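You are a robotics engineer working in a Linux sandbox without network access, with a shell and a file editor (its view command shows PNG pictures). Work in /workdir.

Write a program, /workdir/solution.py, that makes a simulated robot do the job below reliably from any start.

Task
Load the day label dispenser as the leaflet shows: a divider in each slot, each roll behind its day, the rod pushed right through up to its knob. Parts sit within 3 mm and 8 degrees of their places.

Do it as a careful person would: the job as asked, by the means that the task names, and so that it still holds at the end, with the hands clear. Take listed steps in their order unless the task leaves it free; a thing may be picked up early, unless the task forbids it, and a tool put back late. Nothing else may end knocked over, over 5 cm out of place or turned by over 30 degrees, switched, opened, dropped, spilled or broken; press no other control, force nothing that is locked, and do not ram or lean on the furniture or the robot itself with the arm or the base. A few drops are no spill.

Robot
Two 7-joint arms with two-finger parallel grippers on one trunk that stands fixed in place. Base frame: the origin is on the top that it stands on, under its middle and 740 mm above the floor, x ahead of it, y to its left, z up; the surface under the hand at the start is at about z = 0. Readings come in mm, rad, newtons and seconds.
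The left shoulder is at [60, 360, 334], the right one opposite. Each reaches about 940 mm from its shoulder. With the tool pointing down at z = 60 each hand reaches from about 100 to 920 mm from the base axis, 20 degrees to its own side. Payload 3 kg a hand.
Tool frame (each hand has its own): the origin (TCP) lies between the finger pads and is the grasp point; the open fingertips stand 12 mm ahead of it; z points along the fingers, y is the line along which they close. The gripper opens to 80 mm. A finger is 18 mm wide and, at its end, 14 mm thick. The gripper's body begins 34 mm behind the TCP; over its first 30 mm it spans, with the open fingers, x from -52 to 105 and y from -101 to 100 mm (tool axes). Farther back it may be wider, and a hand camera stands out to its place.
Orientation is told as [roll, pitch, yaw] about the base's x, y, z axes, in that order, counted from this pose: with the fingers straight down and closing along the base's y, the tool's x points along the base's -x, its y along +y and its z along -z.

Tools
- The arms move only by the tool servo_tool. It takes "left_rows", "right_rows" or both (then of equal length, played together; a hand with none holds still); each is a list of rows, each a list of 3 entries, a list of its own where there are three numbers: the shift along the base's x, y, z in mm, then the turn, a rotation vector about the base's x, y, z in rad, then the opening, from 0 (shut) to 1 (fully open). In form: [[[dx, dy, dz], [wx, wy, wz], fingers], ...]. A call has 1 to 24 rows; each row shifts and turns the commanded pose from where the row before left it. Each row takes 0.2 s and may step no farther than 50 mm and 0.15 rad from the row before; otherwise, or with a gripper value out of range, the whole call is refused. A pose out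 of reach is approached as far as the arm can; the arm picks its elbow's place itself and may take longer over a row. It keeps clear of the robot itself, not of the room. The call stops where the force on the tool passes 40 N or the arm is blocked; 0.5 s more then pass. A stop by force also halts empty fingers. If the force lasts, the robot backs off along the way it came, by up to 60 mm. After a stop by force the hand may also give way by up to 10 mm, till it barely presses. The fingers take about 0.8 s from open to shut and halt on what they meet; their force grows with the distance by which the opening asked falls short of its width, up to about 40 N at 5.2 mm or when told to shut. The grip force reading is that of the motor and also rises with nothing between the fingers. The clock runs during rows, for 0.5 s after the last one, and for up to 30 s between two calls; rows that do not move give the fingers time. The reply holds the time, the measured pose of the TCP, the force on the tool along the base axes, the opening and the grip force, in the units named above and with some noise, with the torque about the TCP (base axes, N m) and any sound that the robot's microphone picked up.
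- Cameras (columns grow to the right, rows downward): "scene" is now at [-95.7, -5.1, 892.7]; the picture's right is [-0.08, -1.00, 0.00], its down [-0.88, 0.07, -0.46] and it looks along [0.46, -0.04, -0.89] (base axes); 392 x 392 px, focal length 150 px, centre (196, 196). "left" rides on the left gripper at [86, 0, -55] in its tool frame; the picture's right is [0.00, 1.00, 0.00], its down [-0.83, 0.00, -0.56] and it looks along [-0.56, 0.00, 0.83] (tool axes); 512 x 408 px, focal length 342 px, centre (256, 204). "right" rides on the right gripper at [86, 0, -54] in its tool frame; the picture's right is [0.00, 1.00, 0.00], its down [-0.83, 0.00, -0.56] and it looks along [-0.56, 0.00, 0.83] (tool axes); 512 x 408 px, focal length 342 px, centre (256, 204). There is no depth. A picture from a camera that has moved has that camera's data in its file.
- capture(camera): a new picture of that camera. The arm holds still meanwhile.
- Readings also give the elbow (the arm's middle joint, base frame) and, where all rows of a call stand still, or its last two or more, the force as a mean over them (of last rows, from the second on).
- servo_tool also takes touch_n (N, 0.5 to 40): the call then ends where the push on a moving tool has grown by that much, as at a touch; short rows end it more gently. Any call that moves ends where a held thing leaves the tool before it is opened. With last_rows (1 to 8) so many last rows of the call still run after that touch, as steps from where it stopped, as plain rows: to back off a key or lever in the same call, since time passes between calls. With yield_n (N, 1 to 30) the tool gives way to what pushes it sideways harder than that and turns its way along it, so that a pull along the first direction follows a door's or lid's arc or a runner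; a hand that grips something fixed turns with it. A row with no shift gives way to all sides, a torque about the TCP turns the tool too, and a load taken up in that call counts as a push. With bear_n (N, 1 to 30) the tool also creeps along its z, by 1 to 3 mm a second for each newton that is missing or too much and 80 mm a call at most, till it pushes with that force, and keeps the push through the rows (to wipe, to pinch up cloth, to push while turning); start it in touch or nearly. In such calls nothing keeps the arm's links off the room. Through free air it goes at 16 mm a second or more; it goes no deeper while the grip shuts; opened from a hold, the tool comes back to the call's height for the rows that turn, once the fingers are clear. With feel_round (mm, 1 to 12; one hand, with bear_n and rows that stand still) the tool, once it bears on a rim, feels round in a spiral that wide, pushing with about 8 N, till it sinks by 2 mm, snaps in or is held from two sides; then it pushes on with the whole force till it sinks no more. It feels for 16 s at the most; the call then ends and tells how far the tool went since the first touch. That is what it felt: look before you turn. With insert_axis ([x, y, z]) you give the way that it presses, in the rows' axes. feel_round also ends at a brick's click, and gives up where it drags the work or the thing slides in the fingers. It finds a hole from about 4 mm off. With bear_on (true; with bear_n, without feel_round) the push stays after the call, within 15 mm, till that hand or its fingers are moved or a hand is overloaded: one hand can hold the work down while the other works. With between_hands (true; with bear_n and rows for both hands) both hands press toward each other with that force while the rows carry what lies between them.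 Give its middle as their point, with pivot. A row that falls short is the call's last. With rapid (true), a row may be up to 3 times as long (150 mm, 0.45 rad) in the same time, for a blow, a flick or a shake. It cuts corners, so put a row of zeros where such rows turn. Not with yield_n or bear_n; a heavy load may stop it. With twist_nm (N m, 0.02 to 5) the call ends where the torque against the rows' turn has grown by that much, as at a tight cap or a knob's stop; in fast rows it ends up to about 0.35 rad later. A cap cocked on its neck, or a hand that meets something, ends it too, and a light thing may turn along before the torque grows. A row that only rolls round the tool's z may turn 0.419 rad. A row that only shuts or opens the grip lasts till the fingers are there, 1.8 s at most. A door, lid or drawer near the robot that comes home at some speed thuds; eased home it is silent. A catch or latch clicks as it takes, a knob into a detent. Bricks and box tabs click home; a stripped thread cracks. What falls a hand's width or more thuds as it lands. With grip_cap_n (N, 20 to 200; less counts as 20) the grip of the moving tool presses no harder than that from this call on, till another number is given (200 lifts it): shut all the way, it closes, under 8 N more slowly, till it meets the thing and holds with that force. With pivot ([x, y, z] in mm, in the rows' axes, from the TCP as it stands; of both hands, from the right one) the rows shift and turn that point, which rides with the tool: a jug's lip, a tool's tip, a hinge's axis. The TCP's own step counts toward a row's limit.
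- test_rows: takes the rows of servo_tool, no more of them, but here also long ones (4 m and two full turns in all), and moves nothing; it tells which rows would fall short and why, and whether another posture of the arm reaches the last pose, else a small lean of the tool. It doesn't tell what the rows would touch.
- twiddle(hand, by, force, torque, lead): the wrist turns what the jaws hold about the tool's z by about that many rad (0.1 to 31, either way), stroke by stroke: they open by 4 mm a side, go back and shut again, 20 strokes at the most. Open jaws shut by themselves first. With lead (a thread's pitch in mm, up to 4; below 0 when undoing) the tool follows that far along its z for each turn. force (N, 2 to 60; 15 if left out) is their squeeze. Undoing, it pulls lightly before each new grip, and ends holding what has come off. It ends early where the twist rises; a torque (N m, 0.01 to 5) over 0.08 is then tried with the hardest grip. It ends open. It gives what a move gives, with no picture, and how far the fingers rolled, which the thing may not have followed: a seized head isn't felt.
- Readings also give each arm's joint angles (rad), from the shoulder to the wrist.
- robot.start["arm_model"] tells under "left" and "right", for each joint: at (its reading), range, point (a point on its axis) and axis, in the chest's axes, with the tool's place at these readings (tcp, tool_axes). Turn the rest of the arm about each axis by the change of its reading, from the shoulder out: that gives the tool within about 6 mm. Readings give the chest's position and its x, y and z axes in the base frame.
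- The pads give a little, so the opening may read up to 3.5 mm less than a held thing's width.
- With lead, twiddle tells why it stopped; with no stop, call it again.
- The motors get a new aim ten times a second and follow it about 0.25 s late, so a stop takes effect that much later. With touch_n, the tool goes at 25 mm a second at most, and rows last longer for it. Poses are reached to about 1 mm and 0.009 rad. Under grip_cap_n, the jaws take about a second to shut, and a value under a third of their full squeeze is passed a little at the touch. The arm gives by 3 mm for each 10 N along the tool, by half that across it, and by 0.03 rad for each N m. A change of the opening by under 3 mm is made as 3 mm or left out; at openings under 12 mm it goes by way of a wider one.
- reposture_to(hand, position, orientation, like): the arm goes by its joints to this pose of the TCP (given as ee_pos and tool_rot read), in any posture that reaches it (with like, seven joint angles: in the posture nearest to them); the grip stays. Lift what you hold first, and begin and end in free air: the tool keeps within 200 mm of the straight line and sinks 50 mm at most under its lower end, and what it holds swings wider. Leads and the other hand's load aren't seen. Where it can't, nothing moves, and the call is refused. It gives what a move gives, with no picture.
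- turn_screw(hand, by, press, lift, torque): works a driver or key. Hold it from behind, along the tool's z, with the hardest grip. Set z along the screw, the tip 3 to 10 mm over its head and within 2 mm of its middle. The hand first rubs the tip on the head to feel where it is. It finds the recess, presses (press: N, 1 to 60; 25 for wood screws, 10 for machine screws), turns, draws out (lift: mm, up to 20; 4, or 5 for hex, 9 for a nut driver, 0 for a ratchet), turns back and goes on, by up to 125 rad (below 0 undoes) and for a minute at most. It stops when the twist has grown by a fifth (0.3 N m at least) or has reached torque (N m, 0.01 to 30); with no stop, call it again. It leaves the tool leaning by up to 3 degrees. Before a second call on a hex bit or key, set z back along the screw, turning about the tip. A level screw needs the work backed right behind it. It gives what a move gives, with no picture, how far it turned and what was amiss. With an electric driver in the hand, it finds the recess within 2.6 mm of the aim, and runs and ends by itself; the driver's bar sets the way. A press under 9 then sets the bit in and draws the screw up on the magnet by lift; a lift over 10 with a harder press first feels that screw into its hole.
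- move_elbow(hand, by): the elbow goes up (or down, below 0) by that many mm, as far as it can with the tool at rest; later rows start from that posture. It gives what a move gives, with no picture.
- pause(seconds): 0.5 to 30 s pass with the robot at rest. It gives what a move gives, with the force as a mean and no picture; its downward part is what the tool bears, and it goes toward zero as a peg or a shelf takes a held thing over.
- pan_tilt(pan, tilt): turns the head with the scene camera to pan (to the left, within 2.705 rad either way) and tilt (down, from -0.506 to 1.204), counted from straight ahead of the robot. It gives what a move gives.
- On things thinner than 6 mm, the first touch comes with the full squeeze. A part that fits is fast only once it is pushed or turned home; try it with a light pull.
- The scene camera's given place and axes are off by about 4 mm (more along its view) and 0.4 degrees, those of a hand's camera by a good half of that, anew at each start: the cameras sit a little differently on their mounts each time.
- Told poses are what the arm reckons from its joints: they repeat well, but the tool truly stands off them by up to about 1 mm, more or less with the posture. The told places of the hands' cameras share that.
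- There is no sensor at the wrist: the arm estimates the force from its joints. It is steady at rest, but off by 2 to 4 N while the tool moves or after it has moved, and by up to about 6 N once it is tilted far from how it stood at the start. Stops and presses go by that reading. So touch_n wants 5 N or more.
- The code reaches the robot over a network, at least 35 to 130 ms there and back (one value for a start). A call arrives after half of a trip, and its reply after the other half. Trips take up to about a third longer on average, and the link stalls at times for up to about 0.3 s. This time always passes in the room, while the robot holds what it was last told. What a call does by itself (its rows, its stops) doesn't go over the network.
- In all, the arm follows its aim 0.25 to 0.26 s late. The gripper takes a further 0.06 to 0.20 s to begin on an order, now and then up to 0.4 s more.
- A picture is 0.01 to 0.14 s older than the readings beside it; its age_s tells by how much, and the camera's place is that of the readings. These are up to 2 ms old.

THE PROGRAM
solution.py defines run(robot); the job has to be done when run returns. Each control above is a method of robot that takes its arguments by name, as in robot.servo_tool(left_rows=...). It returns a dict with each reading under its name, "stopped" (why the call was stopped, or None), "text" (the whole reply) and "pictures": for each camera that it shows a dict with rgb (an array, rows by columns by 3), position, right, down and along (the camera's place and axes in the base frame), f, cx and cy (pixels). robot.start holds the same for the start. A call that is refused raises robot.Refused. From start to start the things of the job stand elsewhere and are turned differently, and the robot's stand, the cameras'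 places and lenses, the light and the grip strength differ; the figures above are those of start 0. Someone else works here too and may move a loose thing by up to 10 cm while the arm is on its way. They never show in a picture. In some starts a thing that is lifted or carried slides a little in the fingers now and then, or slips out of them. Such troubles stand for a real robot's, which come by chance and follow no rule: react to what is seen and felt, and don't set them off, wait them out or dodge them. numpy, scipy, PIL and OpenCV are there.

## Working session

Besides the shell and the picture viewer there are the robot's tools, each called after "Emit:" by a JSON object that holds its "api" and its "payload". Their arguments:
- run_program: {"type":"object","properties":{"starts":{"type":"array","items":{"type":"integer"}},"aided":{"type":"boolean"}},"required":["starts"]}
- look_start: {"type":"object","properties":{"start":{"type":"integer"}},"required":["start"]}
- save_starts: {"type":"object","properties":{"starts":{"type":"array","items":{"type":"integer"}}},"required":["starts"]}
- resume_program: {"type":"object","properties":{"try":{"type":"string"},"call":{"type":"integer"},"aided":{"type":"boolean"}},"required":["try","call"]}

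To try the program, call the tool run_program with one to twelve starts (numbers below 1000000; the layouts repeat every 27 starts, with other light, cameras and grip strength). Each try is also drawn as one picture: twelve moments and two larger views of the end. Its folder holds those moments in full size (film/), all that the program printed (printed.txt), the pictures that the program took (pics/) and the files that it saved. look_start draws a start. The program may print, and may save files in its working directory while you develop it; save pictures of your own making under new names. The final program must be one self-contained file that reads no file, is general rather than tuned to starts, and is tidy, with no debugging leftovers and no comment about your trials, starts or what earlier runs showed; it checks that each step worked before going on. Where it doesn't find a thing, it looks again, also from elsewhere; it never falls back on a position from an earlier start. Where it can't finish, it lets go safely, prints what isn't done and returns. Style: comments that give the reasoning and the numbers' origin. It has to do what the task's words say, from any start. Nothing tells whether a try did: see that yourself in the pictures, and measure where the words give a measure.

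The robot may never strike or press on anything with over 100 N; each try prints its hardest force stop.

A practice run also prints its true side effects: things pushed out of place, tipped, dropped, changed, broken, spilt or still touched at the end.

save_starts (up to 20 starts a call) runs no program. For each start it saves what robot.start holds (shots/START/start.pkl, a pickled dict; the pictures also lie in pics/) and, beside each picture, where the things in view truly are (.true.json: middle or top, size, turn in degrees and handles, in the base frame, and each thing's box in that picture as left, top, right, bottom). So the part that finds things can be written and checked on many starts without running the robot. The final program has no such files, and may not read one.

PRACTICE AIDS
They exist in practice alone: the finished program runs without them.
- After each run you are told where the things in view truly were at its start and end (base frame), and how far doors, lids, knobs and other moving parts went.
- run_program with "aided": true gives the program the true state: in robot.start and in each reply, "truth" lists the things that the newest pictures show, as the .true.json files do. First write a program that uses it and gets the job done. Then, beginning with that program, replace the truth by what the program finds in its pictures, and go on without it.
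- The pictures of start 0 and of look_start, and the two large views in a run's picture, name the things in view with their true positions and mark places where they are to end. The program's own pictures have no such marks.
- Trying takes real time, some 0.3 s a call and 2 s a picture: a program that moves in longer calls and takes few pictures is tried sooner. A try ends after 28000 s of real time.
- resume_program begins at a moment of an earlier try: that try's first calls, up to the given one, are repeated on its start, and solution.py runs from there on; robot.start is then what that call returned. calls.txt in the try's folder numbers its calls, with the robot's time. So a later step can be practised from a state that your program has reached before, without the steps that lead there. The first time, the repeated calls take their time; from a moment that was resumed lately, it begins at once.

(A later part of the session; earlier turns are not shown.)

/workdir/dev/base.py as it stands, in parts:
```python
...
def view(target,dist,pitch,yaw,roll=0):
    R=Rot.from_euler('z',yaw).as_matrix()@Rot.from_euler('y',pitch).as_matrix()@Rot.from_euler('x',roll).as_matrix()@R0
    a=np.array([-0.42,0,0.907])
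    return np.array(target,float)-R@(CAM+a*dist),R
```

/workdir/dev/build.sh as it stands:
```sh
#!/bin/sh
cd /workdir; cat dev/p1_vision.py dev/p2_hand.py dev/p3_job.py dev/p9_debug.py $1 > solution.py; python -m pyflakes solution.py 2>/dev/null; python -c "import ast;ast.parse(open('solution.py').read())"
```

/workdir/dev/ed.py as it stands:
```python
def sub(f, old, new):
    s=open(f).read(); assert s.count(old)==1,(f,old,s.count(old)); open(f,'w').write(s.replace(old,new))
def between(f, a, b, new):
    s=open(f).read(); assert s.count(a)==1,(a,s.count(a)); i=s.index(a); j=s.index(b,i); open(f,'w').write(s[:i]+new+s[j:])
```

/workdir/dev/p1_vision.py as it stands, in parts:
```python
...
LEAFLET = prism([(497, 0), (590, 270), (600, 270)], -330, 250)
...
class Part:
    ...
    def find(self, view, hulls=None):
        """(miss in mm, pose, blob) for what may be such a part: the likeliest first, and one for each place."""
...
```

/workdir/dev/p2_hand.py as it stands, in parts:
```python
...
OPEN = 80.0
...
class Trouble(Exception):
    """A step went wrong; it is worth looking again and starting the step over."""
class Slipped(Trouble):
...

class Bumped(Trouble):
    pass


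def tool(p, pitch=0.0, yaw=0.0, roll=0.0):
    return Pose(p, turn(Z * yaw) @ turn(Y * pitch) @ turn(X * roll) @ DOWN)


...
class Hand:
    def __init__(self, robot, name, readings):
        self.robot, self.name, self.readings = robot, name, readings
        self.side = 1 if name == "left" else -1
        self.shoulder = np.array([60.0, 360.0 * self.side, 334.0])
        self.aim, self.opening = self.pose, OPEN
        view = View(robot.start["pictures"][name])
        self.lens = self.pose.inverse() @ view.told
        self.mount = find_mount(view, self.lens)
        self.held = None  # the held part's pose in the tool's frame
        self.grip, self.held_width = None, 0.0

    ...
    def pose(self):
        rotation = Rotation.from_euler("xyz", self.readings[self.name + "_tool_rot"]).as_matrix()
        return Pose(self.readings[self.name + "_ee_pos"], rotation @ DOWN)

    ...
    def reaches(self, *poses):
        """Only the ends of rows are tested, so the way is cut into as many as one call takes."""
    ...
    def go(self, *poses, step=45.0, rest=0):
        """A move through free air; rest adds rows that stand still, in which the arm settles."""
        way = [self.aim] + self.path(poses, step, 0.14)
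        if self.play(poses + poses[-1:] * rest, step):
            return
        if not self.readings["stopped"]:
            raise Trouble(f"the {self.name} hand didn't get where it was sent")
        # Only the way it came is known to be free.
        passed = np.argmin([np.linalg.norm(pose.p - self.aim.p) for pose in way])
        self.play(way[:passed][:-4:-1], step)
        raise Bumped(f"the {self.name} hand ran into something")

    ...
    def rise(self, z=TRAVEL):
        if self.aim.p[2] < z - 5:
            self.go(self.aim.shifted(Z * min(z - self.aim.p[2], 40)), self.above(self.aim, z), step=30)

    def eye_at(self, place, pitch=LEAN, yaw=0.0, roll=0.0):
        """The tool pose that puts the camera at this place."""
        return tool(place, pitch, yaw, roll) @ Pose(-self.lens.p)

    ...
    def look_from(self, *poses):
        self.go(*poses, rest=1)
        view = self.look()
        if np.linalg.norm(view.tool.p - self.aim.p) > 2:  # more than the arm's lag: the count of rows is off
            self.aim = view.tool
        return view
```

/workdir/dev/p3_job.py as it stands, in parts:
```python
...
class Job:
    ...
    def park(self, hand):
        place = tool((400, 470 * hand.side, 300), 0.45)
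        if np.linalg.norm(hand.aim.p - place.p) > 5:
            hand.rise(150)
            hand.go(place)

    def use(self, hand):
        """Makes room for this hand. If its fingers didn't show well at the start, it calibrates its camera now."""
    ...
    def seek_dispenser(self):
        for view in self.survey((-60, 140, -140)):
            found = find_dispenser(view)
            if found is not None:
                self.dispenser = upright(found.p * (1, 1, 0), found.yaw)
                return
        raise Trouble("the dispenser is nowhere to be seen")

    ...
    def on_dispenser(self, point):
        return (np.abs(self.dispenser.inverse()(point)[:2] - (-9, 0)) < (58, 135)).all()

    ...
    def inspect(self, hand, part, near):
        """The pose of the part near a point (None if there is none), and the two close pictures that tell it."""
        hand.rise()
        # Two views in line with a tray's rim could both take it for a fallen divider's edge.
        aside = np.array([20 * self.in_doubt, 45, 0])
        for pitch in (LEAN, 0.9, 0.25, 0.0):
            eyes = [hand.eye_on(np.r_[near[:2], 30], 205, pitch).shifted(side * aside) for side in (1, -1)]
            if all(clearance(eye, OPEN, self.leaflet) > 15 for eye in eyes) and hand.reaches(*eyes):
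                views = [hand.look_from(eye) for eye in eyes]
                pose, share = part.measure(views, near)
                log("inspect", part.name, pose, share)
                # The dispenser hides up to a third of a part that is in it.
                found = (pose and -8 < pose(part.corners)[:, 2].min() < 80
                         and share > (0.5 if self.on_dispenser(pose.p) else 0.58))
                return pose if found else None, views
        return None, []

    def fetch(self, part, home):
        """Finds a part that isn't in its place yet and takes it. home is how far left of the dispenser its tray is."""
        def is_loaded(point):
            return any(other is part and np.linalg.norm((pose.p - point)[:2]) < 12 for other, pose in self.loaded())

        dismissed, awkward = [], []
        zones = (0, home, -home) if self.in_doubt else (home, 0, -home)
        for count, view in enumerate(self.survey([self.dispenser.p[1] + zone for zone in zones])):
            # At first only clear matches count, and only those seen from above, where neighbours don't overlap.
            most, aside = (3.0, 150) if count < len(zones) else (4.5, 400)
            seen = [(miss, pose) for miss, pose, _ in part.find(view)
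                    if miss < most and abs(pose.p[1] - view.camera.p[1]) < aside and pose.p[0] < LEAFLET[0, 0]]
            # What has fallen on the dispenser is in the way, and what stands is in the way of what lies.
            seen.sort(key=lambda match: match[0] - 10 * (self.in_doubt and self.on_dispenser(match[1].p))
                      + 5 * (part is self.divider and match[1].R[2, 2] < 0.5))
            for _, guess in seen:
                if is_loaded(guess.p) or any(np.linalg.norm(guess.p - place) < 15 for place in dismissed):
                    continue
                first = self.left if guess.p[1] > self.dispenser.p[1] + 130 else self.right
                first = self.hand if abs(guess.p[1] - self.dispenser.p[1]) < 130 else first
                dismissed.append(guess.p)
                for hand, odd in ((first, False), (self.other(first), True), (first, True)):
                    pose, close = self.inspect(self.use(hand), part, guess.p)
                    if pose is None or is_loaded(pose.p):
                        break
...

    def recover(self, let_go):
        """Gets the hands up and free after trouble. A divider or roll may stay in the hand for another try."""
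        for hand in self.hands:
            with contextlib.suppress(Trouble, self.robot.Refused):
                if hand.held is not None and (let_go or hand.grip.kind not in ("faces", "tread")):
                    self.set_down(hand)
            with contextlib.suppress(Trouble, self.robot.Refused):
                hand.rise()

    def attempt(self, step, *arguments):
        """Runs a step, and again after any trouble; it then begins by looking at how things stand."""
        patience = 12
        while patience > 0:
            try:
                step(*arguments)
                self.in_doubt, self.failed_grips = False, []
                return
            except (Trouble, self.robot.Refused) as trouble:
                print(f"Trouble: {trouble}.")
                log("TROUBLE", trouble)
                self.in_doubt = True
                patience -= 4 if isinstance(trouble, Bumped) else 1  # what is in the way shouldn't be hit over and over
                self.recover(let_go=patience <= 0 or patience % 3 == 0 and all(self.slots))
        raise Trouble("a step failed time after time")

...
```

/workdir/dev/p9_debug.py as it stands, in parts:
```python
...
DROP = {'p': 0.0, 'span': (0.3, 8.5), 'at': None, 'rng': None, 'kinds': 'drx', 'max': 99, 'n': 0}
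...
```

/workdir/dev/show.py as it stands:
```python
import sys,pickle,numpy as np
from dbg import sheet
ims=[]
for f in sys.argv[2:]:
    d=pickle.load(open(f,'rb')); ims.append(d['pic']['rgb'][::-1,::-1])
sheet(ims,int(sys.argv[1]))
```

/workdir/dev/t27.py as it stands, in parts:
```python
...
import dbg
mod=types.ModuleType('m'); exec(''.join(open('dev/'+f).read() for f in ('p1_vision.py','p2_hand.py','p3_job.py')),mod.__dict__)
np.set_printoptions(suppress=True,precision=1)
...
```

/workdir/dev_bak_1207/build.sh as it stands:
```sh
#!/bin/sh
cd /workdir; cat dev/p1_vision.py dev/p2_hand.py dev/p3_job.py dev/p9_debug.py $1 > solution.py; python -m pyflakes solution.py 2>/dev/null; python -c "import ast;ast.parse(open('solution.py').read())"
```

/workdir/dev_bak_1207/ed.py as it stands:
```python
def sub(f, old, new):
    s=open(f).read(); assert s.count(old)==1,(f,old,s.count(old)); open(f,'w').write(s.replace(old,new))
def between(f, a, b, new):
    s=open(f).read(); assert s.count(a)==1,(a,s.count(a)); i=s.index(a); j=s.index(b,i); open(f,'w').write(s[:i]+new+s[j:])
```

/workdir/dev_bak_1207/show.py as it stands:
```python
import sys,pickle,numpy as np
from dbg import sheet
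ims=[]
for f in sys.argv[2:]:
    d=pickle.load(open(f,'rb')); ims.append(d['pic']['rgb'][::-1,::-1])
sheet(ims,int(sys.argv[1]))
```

```bash
cd /workdir/dev; python - <<'E'
from ed import *
sub('p2_hand.py','''class Bumped(Trouble):
    pass
''','''class Bumped(Trouble):
    pass


class Stuck(Trouble):
    pass
''')
sub('p2_hand.py','''raise Trouble(f"the {self.name} hand didn't get where it was sent")''','''raise Stuck(f"the {self.name} hand didn't get where it was sent")''')
sub('p2_hand.py','''        self.aim, self.opening = self.pose, OPEN
''','''        self.aim, self.opening, self.first_joints = self.pose, OPEN, list(readings[name + "_joint angles"])
''')
sub('p2_hand.py','''    def eye_at(self,''','''    def unwind(self):
        """Goes by its joints to a posture like its first. A wrist that is wound to its ends follows no straight way."""
        self.readings.update(self.robot.reposture_to(hand=self.name, position=[350, 400 * self.side, 330],
                                                     orientation=[0, 0.45, 0], like=self.first_joints))
        self.aim = self.pose

    def eye_at(self,''')
sub('p3_job.py','''        place = tool((400, 470 * hand.side, 300), 0.45)
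        if np.linalg.norm(hand.aim.p - place.p) > 5:
            hand.rise(150)
            hand.go(place)
''','''        # To get at a fallen part the other hand may have to come far over to this side.
        place = tool((400, (550 if self.in_doubt else 470) * hand.side, 300), 0.45)
        if np.linalg.norm(hand.aim.p - place.p) > 5:
            hand.rise(150)
            hand.go(place)
''')
sub('p3_job.py','''                views = [hand.look_from(eye) for eye in eyes]
                pose, share''','''                try:
                    views = [hand.look_from(eye) for eye in eyes]
                except Stuck:
                    continue
                pose, share''')
sub('p3_job.py','''            # What has fallen on the dispenser is in the way, and what stands is in the way of what lies.
            seen.sort(key=lambda match: match[0] - 10 * (self.in_doubt and self.on_dispenser(match[1].p))
                      + 5 * (part is self.divider and match[1].R[2, 2] < 0.5))
            for _, guess in seen:
''','''            for _, guess in sorted(seen, key=lambda match: turn_of(*match)):
''')
sub('p3_job.py','''            seen = [(miss, pose) for miss, pose, _ in part.find(view)
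                    if miss < most and abs(''','''            seen = [(miss, pose) for miss, pose, _ in part.find(view)
                    if miss < most + 2 * in_the_way(pose) and abs(''')
sub('p3_job.py','''        dismissed, awkward = [], []
''','''        def in_the_way(pose):
            return self.in_doubt and self.on_dispenser(pose.p)

        def turn_of(miss, pose):
            """What stands is in the way of what lies. The nearest goes first, so nothing is carried over the rest."""
            lying = part is self.divider and pose.R[2, 2] < 0.5
            return miss - 10 * in_the_way(pose) + 8 * lying + 0.03 * min(abs(pose.p[1] - self.dispenser.p[1]), 300)

        dismissed, awkward = [], []
''')
sub('p3_job.py','''    def recover(self, let_go):''','''    def recover(self, let_go, stuck):''')
sub('p3_job.py','''                hand.rise()

    def attempt''','''                hand.rise()
            with contextlib.suppress(Trouble, self.robot.Refused):
                if stuck and hand.held is None and not hand.reaches(tool((400, 470 * hand.side, 300), 0.45)):
                    hand.unwind()

    def attempt''')
sub('p3_job.py','''                patience -= 4 if isinstance(trouble, Bumped) else 1  # what is in the way shouldn't be hit over and over
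                self.recover(let_go=patience <= 0 or patience % 3 == 0 and all(self.slots))
''','''                bumped = isinstance(trouble, Bumped)
                patience -= 4 if bumped else 1  # what is in the way shouldn't be hit over and over
                self.recover(bumped or patience <= 0 or patience % 3 == 0, isinstance(trouble, Stuck))
''')
E
grep -n "Slipped" p*.py; grep -n "seen = \[(miss, pose) for miss, pose, _ in part.find" -A3 p3_job.py
```

```text
p2_hand.py:14:class Slipped(Trouble):
p2_hand.py:127:                raise Slipped("the part slipped out of the fingers")
217:            seen = [(miss, pose) for miss, pose, _ in part.find(view)
218-                    if miss < most + 2 * in_the_way(pose) and abs(pose.p[1] - view.camera.p[1]) < aside and pose.p[0] < LEAFLET[0, 0]]
219-            for _, guess in sorted(seen, key=lambda match: turn_of(*match)):
220-                if is_loaded(guess.p) or any(np.linalg.norm(guess.p - place) < 15 for place in dismissed):
```

```bash
cd /workdir/dev; python - <<'E'
from ed import *
sub('p2_hand.py','''class Slipped(Trouble):
    pass


''','')
sub('p2_hand.py','raise Slipped(','raise Trouble(')
sub('p3_job.py','''            return miss - 10 * in_the_way(pose) + 8 * lying + 0.03 * min(abs(pose.p[1] - self.dispenser.p[1]), 300)
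''','''            distance = np.clip(abs(pose.p[1] - self.dispenser.p[1]), 190, 320)  # the span of the dividers' holders
            return miss - 20 * in_the_way(pose) + 10 * lying + 0.03 * distance
''')
sub('p3_job.py','''            seen = [(miss, pose) for miss, pose, _ in part.find(view)
                    if miss < most + 2 * in_the_way(pose) and abs(pose.p[1] - view.camera.p[1]) < aside and pose.p[0] < LEAFLET[0, 0]]
''','''            seen = [(miss, pose) for miss, pose, _ in part.find(view) if miss < most + 2 * in_the_way(pose)
                    and abs(pose.p[1] - view.camera.p[1]) < aside and pose.p[0] < LEAFLET[0, 0]]
''')
E
cat > e_div.py <<'E'
OFF = 3.0
DROP.update(p=0.5, span=(1.5, 7.5), kinds='d', max=2, seed=12)
def do(self):
    for hand in self.hands: hand.rise(350)
    self.use(self.left); self.use(self.right); self.seek_dispenser()
    while not all(self.slots):
        self.attempt(self.load_divider)
Job.do = do
E
cd ..; sh dev/build.sh dev/e_div.py; cat dev/sum.py | head -40
```

```text
import sys,re,glob
import numpy as np
for d in sys.argv[1:]:
    L=open(d+'/log.txt').read().split('\n')
    print('==',d)
    for l in L:
        if re.search(r'TROUBLE|INJECTED|Traceback|Error|hand over|rod shift|passed its limit| take \w+ (tread|end-on|odd)',l): print(' ',l[:140])
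    worst=[];rod=None
    for l in L:
        m=re.search(r'TRUE (.*?) \[(.*?)\] (\S+) (\S+)',l)
        if not m: continue
        p=np.array(m[2].split(),float); n=m[1]
        if 'label roll' in n: k='mon tue wed thu fri sat sun'.split().index(n[:3]); worst.append((n[:3],np.linalg.norm(p-(0,(3-k)*33,45))))
        elif 'divider' in n: worst.append(('div',np.linalg.norm([p[0],(p[1]%33)-16.5,p[2]-37])))
        elif 'rod' in n: worst.append(('rod',np.linalg.norm(p-(0,-7,44))))
    print('  end',L[-2][:12],' '.join('%s %.1f'%w for w in worst))
```

Emit:
{"api": "run_program", "payload": {"starts": [0,1,3,4,6,12,15,17], "aided": true}}

```text
start 0: the program ran to its end; ended at 558 s after 373 calls; force stops 0; side effects: none; picture: runs/042_start0/film.png
truly, at the start (base frame, mm): day label dispenser middle [375.0, -80.0, 33.0], turned -88.0 degrees; monday label roll middle [351.0, 199.0, 31.0], turned -90.0 degrees; tuesday label roll middle [226.0, 187.0, 31.0], turned -90.0 degrees; wednesday label roll middle [225.0, 303.0, 31.0], turned -90.0 degrees; thursday label roll middle [351.0, 137.0, 31.0], turned -90.0 degrees; friday label roll middle [226.0, 245.0, 31.0], turned -90.0 degrees; saturday label roll middle [351.0, 261.0, 31.0], turned -90.0 degrees; sunday label roll middle [226.0, 129.0, 31.0], turned -90.0 degrees; roll divider middle [232.0, -345.0, 36.0], turned -90.0 degrees; roll divider middle [232.0, -395.0, 36.0], turned -90.0 degrees; roll divider middle [347.0, -395.0, 36.0], turned -90.0 degrees; dispenser rod middle [327.0, -470.0, 18.0], turned 180.0 degrees; day label leaflet middle [597.0, -90.0, 133.0], turned -90.0 degrees; black divider tray middle [327.0, -395.0, 10.0], turned -90.0 degrees; white roll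 tray middle [321.0, 216.0, 6.0], turned -90.0 degrees
truly, at the end (base frame, mm): day label dispenser middle [375.0, -80.0, 33.0], turned -88.0 degrees; monday label roll middle [351.0, 199.0, 31.0], turned -90.0 degrees; tuesday label roll middle [226.0, 187.0, 31.0], turned -90.0 degrees; wednesday label roll middle [225.0, 303.0, 31.0], turned -90.0 degrees; thursday label roll middle [351.0, 137.0, 31.0], turned -90.0 degrees; friday label roll middle [226.0, 245.0, 31.0], turned -90.0 degrees; saturday label roll middle [351.0, 261.0, 31.0], turned -90.0 degrees; sunday label roll middle [226.0, 129.0, 31.0], turned -90.0 degrees; roll divider middle [380.0, 2.0, 37.0], turned -88.0 degrees; roll divider middle [232.0, -346.0, 36.0], turned -90.0 degrees; roll divider middle [232.0, -396.0, 36.0], turned -90.0 degrees; roll divider middle [381.0, -31.0, 37.0], turned -88.0 degrees; roll divider middle [369.0, -115.0, 29.0], turned 2.0 degrees; roll divider middle [347.0, -396.0, 36.0], turned -90.0 degrees; dispenser rod middle [327.0, -470.0, 18.0], turned -180.0 degrees; black divider tray middle [327.0, -396.0, 10.0], turned -90.0 degrees
Trouble: the part slipped out of the fingers.
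Trouble: no hand can get at the divider.
Trouble: no hand can get at the divider.
Trouble: no hand can get at the divider.
Trouble: no hand can get at the divider.
Trouble: no hand can get at the divider.
Trouble: no hand can get at the divider.
Trouble: no hand can get at the divider.
Trouble: no hand can get at the divider.
Trouble: no hand can get at the divider.
Trouble: no hand can get at the divider.
Trouble: no hand can get at the divider.
Giving up: a step failed time after time. Not in place: divider 3, divider 4, divider 5, divider 6, Monday roll, Tuesday roll, Wednesday roll, Thursday roll, Friday roll, Saturday roll, Sunday roll, rod.

start 1: the program ran to its end; ended at 735 s after 578 calls; force stops 3, the hardest at 40 N; side effects: none; picture: runs/042_start1/film.png
truly, at the start (base frame, mm): day label dispenser middle [333.0, -83.0, 33.0], turned -99.0 degrees; monday label roll middle [357.0, 198.0, 31.0], turned -90.0 degrees; tuesday label roll middle [232.0, 186.0, 31.0], turned -90.0 degrees; wednesday label roll middle [232.0, 302.0, 31.0], turned -90.0 degrees; thursday label roll middle [357.0, 136.0, 31.0], turned -90.0 degrees; friday label roll middle [232.0, 244.0, 31.0], turned -90.0 degrees; saturday label roll middle [357.0, 260.0, 31.0], turned -90.0 degrees; sunday label roll middle [232.0, 128.0, 31.0], turned -90.0 degrees; roll divider middle [232.0, -295.0, 36.0], turned -90.0 degrees; roll divider middle [232.0, -345.0, 36.0], turned -90.0 degrees; roll divider middle [232.0, -395.0, 36.0], turned -90.0 degrees; roll divider middle [347.0, -295.0, 36.0], turned -90.0 degrees; roll divider middle [347.0, -345.0, 36.0], turned -90.0 degrees; roll divider middle [347.0, -395.0, 36.0], turned -90.0 degrees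; dispenser rod middle [327.0, -470.0, 18.0], turned -180.0 degrees; day label leaflet middle [597.0, -90.0, 133.0], turned -90.0 degrees
truly, at the end (base frame, mm): day label dispenser middle [333.0, -83.0, 33.0], turned -99.0 degrees; monday label roll middle [357.0, 198.0, 31.0], turned -90.0 degrees; tuesday label roll middle [232.0, 186.0, 31.0], turned -90.0 degrees; wednesday label roll middle [232.0, 302.0, 31.0], turned -90.0 degrees; thursday label roll middle [357.0, 136.0, 31.0], turned -90.0 degrees; friday label roll middle [232.0, 244.0, 31.0], turned -90.0 degrees; saturday label roll middle [357.0, 260.0, 31.0], turned -90.0 degrees; sunday label roll middle [232.0, 128.0, 31.0], turned -90.0 degrees; roll divider middle [354.0, -3.0, 37.0], turned -99.0 degrees; roll divider middle [220.0, -86.0, 2.0], turned -98.0 degrees; roll divider middle [232.0, -395.0, 36.0], turned -90.0 degrees; roll divider middle [355.0, -41.0, 27.0], turned 171.0 degrees; roll divider middle [270.0, -21.0, 14.0], turned -169.0 degrees; roll divider middle [347.0, -395.0, 36.0], turned -90.0 degrees; dispenser rod middle [327.0, -470.0, 18.0], turned -180.0 degrees; black divider tray middle [327.0, -395.0, 10.0], turned -90.0 degrees
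Trouble: the part slipped out of the fingers.
Trouble: the divider doesn't sit in its slot.
Trouble: the part slipped out of the fingers.
Trouble: no hand can get at the divider.
Trouble: no hand can get at the divider.
Trouble: no hand can get at the divider.
Trouble: no hand can get at the divider.
Trouble: no hand can get at the divider.
Trouble: the divider doesn't go into its slot.
Trouble: the fingers missed the part.
Trouble: the divider doesn't go into its slot.
Trouble: the divider doesn't go into its slot.
Giving up: a step failed time after time. Not in place: divider 2, divider 3, divider 4, divider 5, divider 6, Monday roll, Tuesday roll, Wednesday roll, Thursday roll, Friday roll, Saturday roll, Sunday roll, rod.

start 3: the program ran to its end; ended at 1593 s after 1046 calls; force stops 2, the hardest at 40 N; side effects: none; picture: runs/042_start3/film.png
truly, at the start (base frame, mm): day label dispenser middle [324.0, -90.0, 33.0], turned -72.0 degrees; monday label roll middle [357.0, 198.0, 31.0], turned -90.0 degrees; tuesday label roll middle [232.0, 186.0, 31.0], turned -90.0 degrees; wednesday label roll middle [232.0, 302.0, 31.0], turned -90.0 degrees; thursday label roll middle [357.0, 136.0, 31.0], turned -90.0 degrees; friday label roll middle [232.0, 244.0, 31.0], turned -90.0 degrees; saturday label roll middle [357.0, 260.0, 31.0], turned -90.0 degrees; sunday label roll middle [232.0, 128.0, 31.0], turned -90.0 degrees; roll divider middle [232.0, -295.0, 36.0], turned -90.0 degrees; roll divider middle [232.0, -345.0, 36.0], turned -90.0 degrees; roll divider middle [232.0, -395.0, 36.0], turned -90.0 degrees; roll divider middle [347.0, -345.0, 36.0], turned -90.0 degrees; roll divider middle [347.0, -395.0, 36.0],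 turned -90.0 degrees; dispenser rod middle [327.0, -470.0, 18.0], turned 180.0 degrees; day label leaflet middle [597.0, -90.0, 133.0], turned -90.0 degrees; white roll tray middle [327.0, 215.0, 6.0], turned -90.0 degrees
truly, at the end (base frame, mm): day label dispenser middle [324.0, -90.0, 33.0], turned -72.0 degrees; monday label roll middle [357.0, 198.0, 31.0], turned -90.0 degrees; tuesday label roll middle [232.0, 186.0, 31.0], turned -90.0 degrees; wednesday label roll middle [232.0, 302.0, 31.0], turned -90.0 degrees; thursday label roll middle [357.0, 136.0, 31.0], turned -90.0 degrees; friday label roll middle [232.0, 244.0, 31.0], turned -90.0 degrees; saturday label roll middle [357.0, 260.0, 31.0], turned -90.0 degrees; sunday label roll middle [232.0, 128.0, 31.0], turned -90.0 degrees; roll divider middle [306.0, -10.0, 37.0], turned -72.0 degrees; roll divider middle [348.0, -135.0, 37.0], turned -72.0 degrees; roll divider middle [337.0, -104.0, 37.0], turned -72.0 degrees; roll divider middle [434.0, -236.0, 8.0], turned 90.0 degrees; roll divider middle [317.0, -41.0, 37.0], turned -72.0 degrees; roll divider middle [327.0, -72.0, 37.0], turned -72.0 degrees; dispenser rod middle [331.0, -475.0, 18.0], turned 180.0 degrees; black divider tray middle [332.0, -400.0, 10.0], turned -90.0 degrees
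Trouble: the part slipped out of the fingers.
Trouble: the part slipped out of the fingers.
Trouble: the fingers missed the part.
Trouble: the fingers missed the part.
Trouble: the fingers missed the part.
Trouble: the fingers missed the part.
Trouble: the fingers missed the part.
Trouble: the fingers missed the part.
Trouble: the divider has to be laid elsewhere first.
Trouble: the fingers missed the part.
Trouble: the fingers missed the part.
Trouble: no hand can get at the divider.
Trouble: the fingers missed the part.
Trouble: no hand can get at the divider.
Trouble: no hand can get at the divider.
Trouble: no hand can get at the divider.
Trouble: no hand can get at the divider.
Trouble: no hand can get at the divider.
Trouble: no hand can get at the divider.
Trouble: no hand can get at the divider.
Trouble: no hand can get at the divider.
Trouble: no hand can get at the divider.
Giving up: a step failed time after time. Not in place: divider 6, Monday roll, Tuesday roll, Wednesday roll, Thursday roll, Friday roll, Saturday roll, Sunday roll, rod.

start 4: the program ran to its end; ended at 742 s after 602 calls; force stops 2, the hardest at 40 N; side effects: none; picture: runs/042_start4/film.png
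truly, at the start (base frame, mm): day label dispenser middle [342.0, -101.0, 33.0], turned -95.0 degrees; monday label roll middle [357.0, 198.0, 31.0], turned -90.0 degrees; tuesday label roll middle [232.0, 186.0, 31.0], turned -90.0 degrees; wednesday label roll middle [232.0, 302.0, 31.0], turned -90.0 degrees; thursday label roll middle [357.0, 136.0, 31.0], turned -90.0 degrees; friday label roll middle [232.0, 244.0, 31.0], turned -90.0 degrees; saturday label roll middle [357.0, 260.0, 31.0], turned -90.0 degrees; sunday label roll middle [232.0, 128.0, 31.0], turned -90.0 degrees; roll divider middle [232.0, -295.0, 36.0], turned -90.0 degrees; roll divider middle [232.0, -345.0, 36.0], turned -90.0 degrees; roll divider middle [347.0, -295.0, 36.0], turned -90.0 degrees; roll divider middle [347.0, -345.0, 36.0], turned -90.0 degrees; roll divider middle [347.0, -395.0, 36.0], turned -90.0 degrees; dispenser rod middle [327.0, -470.0, 18.0], turned 180.0 degrees; day label leaflet middle [597.0, -90.0, 133.0], turned -90.0 degrees; white roll tray middle [327.0, 215.0, 6.0], turned -90.0 degrees
truly, at the end (base frame, mm): day label dispenser middle [342.0, -101.0, 33.0], turned -95.0 degrees; monday label roll middle [357.0, 198.0, 31.0], turned -90.0 degrees; tuesday label roll middle [232.0, 186.0, 31.0], turned -90.0 degrees; wednesday label roll middle [232.0, 302.0, 31.0], turned -90.0 degrees; thursday label roll middle [357.0, 136.0, 31.0], turned -90.0 degrees; friday label roll middle [232.0, 244.0, 31.0], turned -90.0 degrees; saturday label roll middle [357.0, 260.0, 31.0], turned -90.0 degrees; sunday label roll middle [232.0, 128.0, 31.0], turned -90.0 degrees; roll divider middle [358.0, -20.0, 37.0], turned -95.0 degrees; roll divider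 middle [224.0, -114.0, 2.0], turned 83.0 degrees; roll divider middle [232.0, -395.0, 36.0], turned -90.0 degrees; roll divider middle [355.0, -52.0, 37.0], turned -95.0 degrees; roll divider middle [353.0, -65.0, 52.0], turned -95.0 degrees; roll divider middle [347.0, -395.0, 36.0], turned -90.0 degrees; dispenser rod middle [327.0, -470.0, 18.0], turned 180.0 degrees; black divider tray middle [327.0, -395.0, 10.0], turned -90.0 degrees
Trouble: the part slipped out of the fingers.
Trouble: no hand can get at the divider.
Trouble: the part slipped out of the fingers.
Trouble: the divider has to be laid elsewhere first.
Trouble: the divider doesn't sit in its slot.
Trouble: the divider doesn't go into its slot.
Trouble: the fingers missed the part.
Trouble: the divider doesn't go into its slot.
Trouble: the divider doesn't sit in its slot.
Trouble: the divider doesn't go into its slot.
Trouble: the divider doesn't sit in its slot.
Trouble: the divider doesn't go into its slot.
Giving up: a step failed time after time. Not in place: divider 3, divider 4, divider 5, divider 6, Monday roll, Tuesday roll, Wednesday roll, Thursday roll, Friday roll, Saturday roll, Sunday roll, rod.

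start 6: the program ran to its end; ended at 343 s after 273 calls; force stops 4, the hardest at 40 N; side effects: none; picture: runs/042_start6/film.png
truly, at the start (base frame, mm): day label dispenser middle [291.0, -86.0, 33.0], turned -105.0 degrees; monday label roll middle [357.0, 198.0, 31.0], turned -90.0 degrees; tuesday label roll middle [232.0, 186.0, 31.0], turned -90.0 degrees; wednesday label roll middle [232.0, 302.0, 31.0], turned -90.0 degrees; thursday label roll middle [357.0, 136.0, 31.0], turned -90.0 degrees; friday label roll middle [232.0, 244.0, 31.0], turned -90.0 degrees; saturday label roll middle [357.0, 260.0, 31.0], turned -90.0 degrees; sunday label roll middle [232.0, 128.0, 31.0], turned -90.0 degrees; roll divider middle [232.0, -345.0, 36.0], turned -90.0 degrees; dispenser rod middle [327.0, -470.0, 18.0], turned -180.0 degrees; day label leaflet middle [598.0, -75.0, 133.0], turned -90.0 degrees; black divider tray middle [327.0, -395.0, 10.0], turned -90.0 degrees; white roll tray middle [327.0, 215.0, 6.0], turned -90.0 degrees
truly, at the end (base frame, mm): day label dispenser middle [291.0, -86.0, 33.0], turned -105.0 degrees; monday label roll middle [357.0, 198.0, 31.0], turned -90.0 degrees; tuesday label roll middle [232.0, 186.0, 31.0], turned -90.0 degrees; wednesday label roll middle [232.0, 302.0, 31.0], turned -90.0 degrees; thursday label roll middle [357.0, 136.0, 31.0], turned -90.0 degrees; friday label roll middle [232.0, 244.0, 31.0], turned -90.0 degrees; saturday label roll middle [357.0, 260.0, 31.0], turned -90.0 degrees; sunday label roll middle [232.0, 128.0, 31.0], turned -90.0 degrees; roll divider middle [321.0, -9.0, 37.0], turned -105.0 degrees; roll divider middle [304.0, -73.0, 37.0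], turned -105.0 degrees; roll divider middle [296.0, -105.0, 37.0], turned -105.0 degrees; roll divider middle [179.0, -16.0, 2.0], turned -96.0 degrees; roll divider middle [312.0, -41.0, 37.0], turned -105.0 degrees; dispenser rod middle [327.0, -471.0, 18.0], turned -180.0 degrees; black divider tray middle [327.0, -396.0, 10.0], turned -90.0 degrees
Trouble: the part slipped out of the fingers.
Trouble: the part slipped out of the fingers.
Trouble: the fingers missed the part.
Trouble: the left hand didn't get where it was sent.
Trouble: the right hand ran into something.
Trouble: the right hand ran into something.
Trouble: the right hand ran into something.
Giving up: a step failed time after time. Not in place: divider 6, Monday roll, Tuesday roll, Wednesday roll, Thursday roll, Friday roll, Saturday roll, Sunday roll, rod.

start 12: the program ran to its end; ended at 264 s after 235 calls; force stops 0; side effects: none; picture: runs/042_start12/film.png
truly, at the start (base frame, mm): day label dispenser middle [360.0, -76.0, 33.0], turned -88.0 degrees; monday label roll middle [357.0, 198.0, 31.0], turned -90.0 degrees; tuesday label roll middle [232.0, 186.0, 31.0], turned -90.0 degrees; wednesday label roll middle [232.0, 302.0, 31.0], turned -90.0 degrees; thursday label roll middle [357.0, 136.0, 31.0], turned -90.0 degrees; friday label roll middle [232.0, 244.0, 31.0], turned -90.0 degrees; saturday label roll middle [357.0, 260.0, 31.0], turned -90.0 degrees; sunday label roll middle [232.0, 128.0, 31.0], turned -90.0 degrees; roll divider middle [232.0, -295.0, 36.0], turned -90.0 degrees; roll divider middle [232.0, -345.0, 36.0], turned -90.0 degrees; roll divider middle [232.0, -395.0, 36.0], turned -90.0 degrees; roll divider middle [347.0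, -295.0, 36.0], turned -90.0 degrees; roll divider middle [347.0, -345.0, 36.0], turned -90.0 degrees; roll divider middle [347.0, -395.0, 36.0], turned -90.0 degrees; dispenser rod middle [327.0, -470.0, 18.0], turned -180.0 degrees; day label leaflet middle [597.0, -90.0, 133.0], turned -90.0 degrees
truly, at the end (base frame, mm): day label dispenser middle [360.0, -76.0, 33.0], turned -88.0 degrees; monday label roll middle [357.0, 198.0, 31.0], turned -90.0 degrees; tuesday label roll middle [232.0, 186.0, 31.0], turned -90.0 degrees; wednesday label roll middle [232.0, 302.0, 31.0], turned -90.0 degrees; thursday label roll middle [357.0, 136.0, 31.0], turned -90.0 degrees; friday label roll middle [232.0, 244.0, 31.0], turned -90.0 degrees; saturday label roll middle [357.0, 260.0, 31.0], turned -90.0 degrees; sunday label roll middle [232.0, 128.0, 31.0], turned -90.0 degrees; dispenser rod middle [327.0, -470.0, 18.0], turned 180.0 degrees; black divider tray middle [327.0, -395.0, 10.0], turned -90.0 degrees; white roll tray middle [327.0, 215.0, 6.0], turned -90.0 degrees
Trouble: the part slipped out of the fingers.
Trouble: the part slipped out of the fingers.
The dispenser is loaded.

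start 15: the program ran to its end; ended at 516 s after 436 calls; force stops 2, the hardest at 40 N; side effects: none; picture: runs/042_start15/film.png
truly, at the start (base frame, mm): day label dispenser middle [349.0, -6.0, 33.0], turned -92.0 degrees; monday label roll middle [340.0, 301.0, 31.0], turned -92.0 degrees; tuesday label roll middle [215.0, 293.0, 31.0], turned -92.0 degrees; wednesday label roll middle [218.0, 409.0, 31.0], turned -92.0 degrees; thursday label roll middle [339.0, 239.0, 31.0], turned -92.0 degrees; friday label roll middle [217.0, 351.0, 31.0], turned -92.0 degrees; saturday label roll middle [342.0, 363.0, 31.0], turned -92.0 degrees; sunday label roll middle [214.0, 235.0, 31.0], turned -92.0 degrees; roll divider middle [232.0, -245.0, 36.0], turned -90.0 degrees; roll divider middle [232.0, -295.0, 36.0], turned -90.0 degrees; roll divider middle [347.0, -295.0, 36.0], turned -90.0 degrees; dispenser rod middle [327.0, -370.0, 18.0], turned 180.0 degrees; day label leaflet middle [597.0, 10.0, 133.0], turned -90.0 degrees; white roll tray middle [311.0, 319.0, 6.0], turned -92.0 degrees
truly, at the end (base frame, mm): day label dispenser middle [349.0, -6.0, 33.0], turned -93.0 degrees; monday label roll middle [340.0, 301.0, 31.0], turned -92.0 degrees; tuesday label roll middle [215.0, 293.0, 31.0], turned -92.0 degrees; thursday label roll middle [339.0, 239.0, 31.0], turned -92.0 degrees; friday label roll middle [217.0, 351.0, 31.0], turned -92.0 degrees; saturday label roll middle [342.0, 363.0, 31.0], turned -92.0 degrees; sunday label roll middle [214.0, 235.0, 31.0], turned -92.0 degrees; roll divider middle [354.0, -56.0, 37.0], turned -93.0 degrees; roll divider middle [354.0, -89.0, 37.0], turned 87.0 degrees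; roll divider middle [357.0, 10.0, 37.0], turned -92.0 degrees; roll divider middle [356.0, -23.0, 37.0], turned -92.0 degrees; dispenser rod middle [327.0, -370.0, 18.0], turned -180.0 degrees; white roll tray middle [311.0, 319.0, 6.0], turned -92.0 degrees; black divider tray middle [327.0, -295.0, 10.0], turned -90.0 degrees
Trouble: the part slipped out of the fingers.
Trouble: the part slipped out of the fingers.
Trouble: the fingers missed the part.
Trouble: the divider has to be laid elsewhere first.
Trouble: the divider is nowhere to be seen.
The dispenser is loaded.

start 17: the program ran to its end; ended at 264 s after 226 calls; force stops 0; side effects: none; picture: runs/042_start17/film.png
truly, at the start (base frame, mm): day label dispenser middle [344.0, -88.0, 33.0], turned -105.0 degrees; monday label roll middle [357.0, 198.0, 31.0], turned -90.0 degrees; tuesday label roll middle [232.0, 186.0, 31.0], turned -90.0 degrees; wednesday label roll middle [232.0, 302.0, 31.0], turned -90.0 degrees; thursday label roll middle [357.0, 136.0, 31.0], turned -90.0 degrees; friday label roll middle [232.0, 244.0, 31.0], turned -90.0 degrees; saturday label roll middle [355.0, 277.0, 31.0], turned 52.0 degrees; sunday label roll middle [232.0, 128.0, 31.0], turned -90.0 degrees; roll divider middle [232.0, -295.0, 36.0], turned -90.0 degrees; roll divider middle [232.0, -345.0, 36.0], turned -90.0 degrees; roll divider middle [232.0, -395.0, 36.0], turned -90.0 degrees; roll divider middle [347.0, -295.0, 36.0], turned -90.0 degrees; roll divider middle [347.0, -345.0, 36.0], turned -90.0 degrees; roll divider middle [347.0, -395.0, 36.0], turned -90.0 degrees; dispenser rod middle [327.0, -470.0, 18.0], turned 180.0 degrees; day label leaflet middle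 [597.0, -90.0, 133.0], turned -90.0 degrees
truly, at the end (base frame, mm): day label dispenser middle [344.0, -87.0, 33.0], turned -105.0 degrees; monday label roll middle [357.0, 198.0, 31.0], turned -90.0 degrees; tuesday label roll middle [232.0, 186.0, 31.0], turned -90.0 degrees; wednesday label roll middle [232.0, 302.0, 31.0], turned -90.0 degrees; thursday label roll middle [357.0, 136.0, 31.0], turned -90.0 degrees; friday label roll middle [232.0, 244.0, 31.0], turned -90.0 degrees; saturday label roll middle [355.0, 277.0, 31.0], turned 52.0 degrees; sunday label roll middle [232.0, 128.0, 31.0], turned -90.0 degrees; dispenser rod middle [327.0, -468.0, 18.0], turned 180.0 degrees; black divider tray middle [327.0, -393.0, 10.0], turned -90.0 degrees; white roll tray middle [327.0, 215.0, 6.0], turned -90.0 degrees
Trouble: the part slipped out of the fingers.
Trouble: the part slipped out of the fingers.
The dispenser is loaded.
```

```bash
cd /workdir; for s in 0 1 3 4 6; do echo "== $s"; grep "TROUBLE\|INJECTED\|take \|TRUE roll div" runs/042_start$s/log.txt | sed 's/  */ /g' | grep -v "take right faces <\[ \(23[12]\|34[67]\).* -148\." | uniq -f2 | cut -c1-100 | head -24; done; grep "inspect" runs/042_start0/log.txt | tail -3;  grep "inspect" runs/042_start1/log.txt | sed -n '3,14p'
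```

```text
== 0
[73 94s] INJECTED DROP at [ 374.1 -104.9 142.7]
[74 96s] TROUBLE the part slipped out of the fingers
[102 134s] TROUBLE no hand can get at the divider
[373 558s] TRUE roll divider [-1. 81.8 37. ] 0.00 0
[373 558s] TRUE roll divider [-161.1 -260.8 36. ] -2.00 0
[373 558s] TRUE roll divider [-162.8 -310.8 36. ] -2.00 0
[373 558s] TRUE roll divider [-1.2 48.8 37. ] 0.00 0
[373 558s] TRUE roll divider [-16.1 -34.8 29. ] 90.00 102
[373 558s] TRUE roll divider [ -47.9 -314.8 36. ] -2.00 0
== 1
[16 17s] take right faces <[ 230.96 -294.59 58.93] [ -0.28 -148.49 -0.08]> 12.95
[48 61s] INJECTED DROP at [349.7 -36.8 144.5]
[49 62s] TROUBLE the part slipped out of the fingers
[69 78s] take right faces <[ 345.86 -344.31 59.12] [ -0.37 -148.49 -0.1 ]> 13.36
[94 109s] TROUBLE the divider doesn't sit in its slot
[124 136s] take right faces <[ 230.77 -344.43 58.9 ] [ 0.08 -148.49 0.02]> 13.50
[130 149s] INJECTED DROP at [348.3 -36.1 142.8]
[131 150s] TROUBLE the part slipped out of the fingers
[159 185s] TROUBLE no hand can get at the divider
[292 360s] take left end-on <[340.49 -97.02 41.55] [-104.13 141.51 3.05]> -0.96
[360 449s] TROUBLE the divider doesn't go into its slot
[399 498s] take right end-on <[220.17 -67.93 10.46] [-142.47 -110.01 0. ]> 2.97
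[406 516s] TROUBLE the fingers missed the part
[441 563s] take right end-on <[218.11 -67.86 10.94] [133.62 102.43 -20.19]> 1.42
[512 658s] TROUBLE the divider doesn't go into its slot
[578 735s] TRUE roll divider [-0.7 82.3 37. ] 0.00 0
[578 735s] TRUE roll divider [-120. -20.6 2. ] 1.00 90
[578 735s] TRUE roll divider [ -59.8 -324. 36. ] 9.00 0
[578 735s] TRUE roll divider [ 6.3 44.9 27. ] 270.00 93
[578 735s] TRUE roll divider [-80.8 51.4 14. ] -70.00 101
[578 735s] TRUE roll divider [ 53.7 -306. 36. ] 9.00 0
== 3
[47 61s] INJECTED DROP at [ 336.6 -211.4 143.3]
[48 62s] TROUBLE the part slipped out of the fingers
[123 163s] INJECTED DROP at [ 267.9 -266.2 144.3]
[124 164s] TROUBLE the part slipped out of the fingers
[224 292s] take right end-on <[ 268.44 -310.03 24.88] [ 127.35 -104.64 -14.8 ]> 4.82
[229 305s] TROUBLE the fingers missed the part
[274 364s] take right end-on <[ 288.24 -332.54 21.69] [ 126.76 -112.59 -4.85]> 7.90
[279 377s] TROUBLE the fingers missed the part
[318 427s] take right end-on <[ 288.14 -332.75 21.7 ] [ 119.3 -103.25 13.53]> 6.24
[323 440s] TROUBLE the fingers missed the part
[367 496s] take right end-on <[ 288.36 -333. 21.73] [-131.04 119.71 25.21]> 6.64
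[373 512s] TROUBLE the fingers missed the part
[419 576s] take left odd <[ 290.75 -312.49 18.82] [ 4.4 -170.11 6.06]> 9.91
[424 588s] TROUBLE the fingers missed the part
[472 659s] take left odd <[ 291. -313.41 18.92] [ 3.2 -153.02 5.87]> 3.32
[477 670s] TROUBLE the fingers missed the part
[524 740s] take left odd <[ 291.93 -332.85 19.67] [-120.9 -127.28 14.37]> 6.43
[531 756s] TROUBLE the divider has to be laid elsewhere first
[569 822s] take right odd <[ 433.73 -234.19 16.93] [ -9. -161.46 17.2 ]> -0.80
[574 836s] TROUBLE the fingers missed the part
[610 888s] take right end-on <[ 232.11 -177.52 10.53] [-130.87 123.59 0. ]> 4.88
[662 971s] take right odd <[ 433.8 -233.99 17.58] [ -9.3 -160.8 17.62]> -0.54
[667 982s] TROUBLE the fingers missed the part
[705 1037s] TROUBLE no hand can get at the divider
== 4
[74 93s] INJECTED DROP at [350.1 -86.5 141.7]
[75 94s] TROUBLE the part slipped out of the fingers
[105 134s] TROUBLE no hand can get at the divider
[130 169s] INJECTED DROP at [352.8 -87. 139.7]
[131 170s] TROUBLE the part slipped out of the fingers
[153 193s] take left odd <[ 345.99 -110.95 44.89] [-118.95 -95.32 -35.01]> -0.15
[159 209s] TROUBLE the divider has to be laid elsewhere first
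[181 237s] take left end-on <[227.93 -87.37 10.19] [-112.64 140.4 0. ]> 5.81
[232 313s] TROUBLE the divider doesn't sit in its slot
[249 326s] take right faces <[350.95 -86.76 75.79] [ -6.62 -148.36 -1.87]> 10.10
[303 387s] TROUBLE the divider doesn't go into its slot
[325 410s] take right end-on <[224.8 -94.5 10.04] [135.12 118.93 -0. ]> 6.04
[332 429s] TROUBLE the fingers missed the part
[350 448s] take right end-on <[224.79 -93.39 10.35] [125.65 110.88 -18.99]> 0.84
[412 532s] TROUBLE the divider doesn't go into its slot
[431 553s] TROUBLE the divider doesn't sit in its slot
[448 566s] take left faces <[352.87 -86.38 76.35] [ -6.49 -148.37 -1.83]> 10.12
[502 627s] TROUBLE the divider doesn't go into its slot
[521 649s] TROUBLE the divider doesn't sit in its slot
[538 662s] take left faces <[353.01 -86.5 76.37] [ -6.47 -148.37 -1.83]> 10.10
[595 728s] TROUBLE the divider doesn't go into its slot
[602 742s] TRUE roll divider [-0. 82.1 37. ] 0.00 0
[602 742s] TRUE roll divider [-125.3 -23.2 2. ] 178.00 90
[602 742s] TRUE roll divider [-0.2 49.9 37. ] 0.00 1
== 6
[47 62s] INJECTED DROP at [ 334.9 -210.5 144.1]
[48 63s] TROUBLE the part slipped out of the fingers
[73 92s] INJECTED DROP at [ 346.8 -345.2 145.3]
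[74 94s] TROUBLE the part slipped out of the fingers
[93 110s] take right faces <[ 358.44 -345.06 57.89] [ 0.01 -147.09 1.51]> 14.70
[196 233s] take right end-on <[ 344.11 -278.02 17.79] [-117.7 117.72 18.21]> 7.23
[201 247s] TROUBLE the fingers missed the part
[219 265s] take right end-on <[ 343.81 -277.88 18.13] [-126.62 126.38 1.69]> 13.88
[238 299s] TROUBLE the left hand didn't get where it was sent
[255 323s] TROUBLE the right hand ran into something
[273 343s] TRUE roll divider [ 0.1 82.1 37. ] 0.00 0
[273 343s] TRUE roll divider [ 0.3 15.9 37. ] 0.00 0
[273 343s] TRUE roll divider [ 0.8 -17.1 37. ] 0.00 0
[273 343s] TRUE roll divider [-135.2 38.6 2. ] 9.00 90
[273 343s] TRUE roll divider [-0.3 48.9 37. ] 0.00 0
[273 343s] TRUE roll divider [ -0.8 -49.6 37. ] 0.00 0
[360 527s] inspect divider <[ 373.25 -108.22   27.68] [ 59.51 116.94 101.08]> 0.93
[366 539s] inspect divider <[ 374.53 -107.24   27.45] [ 59.33 116.86 101.01]> 0.95
[372 551s] inspect divider <[ 373.32 -108.26   27.4 ] [ 58.59 116.91 100.9 ]> 0.90
[68 78s] inspect divider <[ 345.86 -344.31   47.12] [ 0.    0.   -0.28]> 0.69
[110 121s] inspect divider <[346.42 -56.5   51.89] [ -3.97  12.54 163.96]> 0.49
[115 127s] inspect divider <[357.01 -26.01  39.99] [-3.14 13.9  -6.13]> 0.48
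[123 136s] inspect divider <[ 230.77 -344.43   46.9 ] [  -0.     -0.   -179.94]> 0.69
[146 161s] inspect divider <[346.72 -68.54  35.58] [ 17.75 112.46 122.94]> 0.97
[152 172s] inspect divider <[349.82 -69.84  36.35] [-84.07  12.79 -13.98]> 0.97
[159 185s] inspect divider <[346.73 -68.35  34.91] [ 16.43 112.03 122.81]> 0.97
[174 200s] inspect divider <[346.95 -68.5   35.32] [ 17.8  112.62 122.82]> 0.97
[180 210s] inspect divider <[348.86 -69.89  35.82] [ 16.53 112.68 121.94]> 0.98
[186 222s] inspect divider <[346.87 -68.35  35.51] [ 17.62 112.49 122.82]> 0.97
[201 237s] inspect divider <[346.65 -68.53  35.58] [ 17.21 112.11 123.04]> 0.97
[207 247s] inspect divider <[349.01 -69.85  36.21] [ 17.11 112.67 122.14]> 0.97
```

```bash
cd /workdir/dev; ls ../runs/042_start4/v0[7-9]*.pkl ../runs/042_start4/v2[2-4]*.pkl | sed 's/.*\///' | tr '\n' ' '; python show.py 3 ../runs/042_start0/v372.pkl ../runs/042_start1/v146.pkl ../runs/042_start4/v232.pkl ../runs/042_start4/v248.pkl ../runs/042_start3/v223.pkl ../runs/042_start6/v195.pkl
```

```text
v077.pkl v079.pkl v081.pkl v085.pkl v089.pkl v091.pkl v096.pkl v098.pkl v221.pkl v230.pkl v232.pkl v235.pkl v237.pkl v239.pkl v243.pkl v246.pkl v248.pkl 
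```

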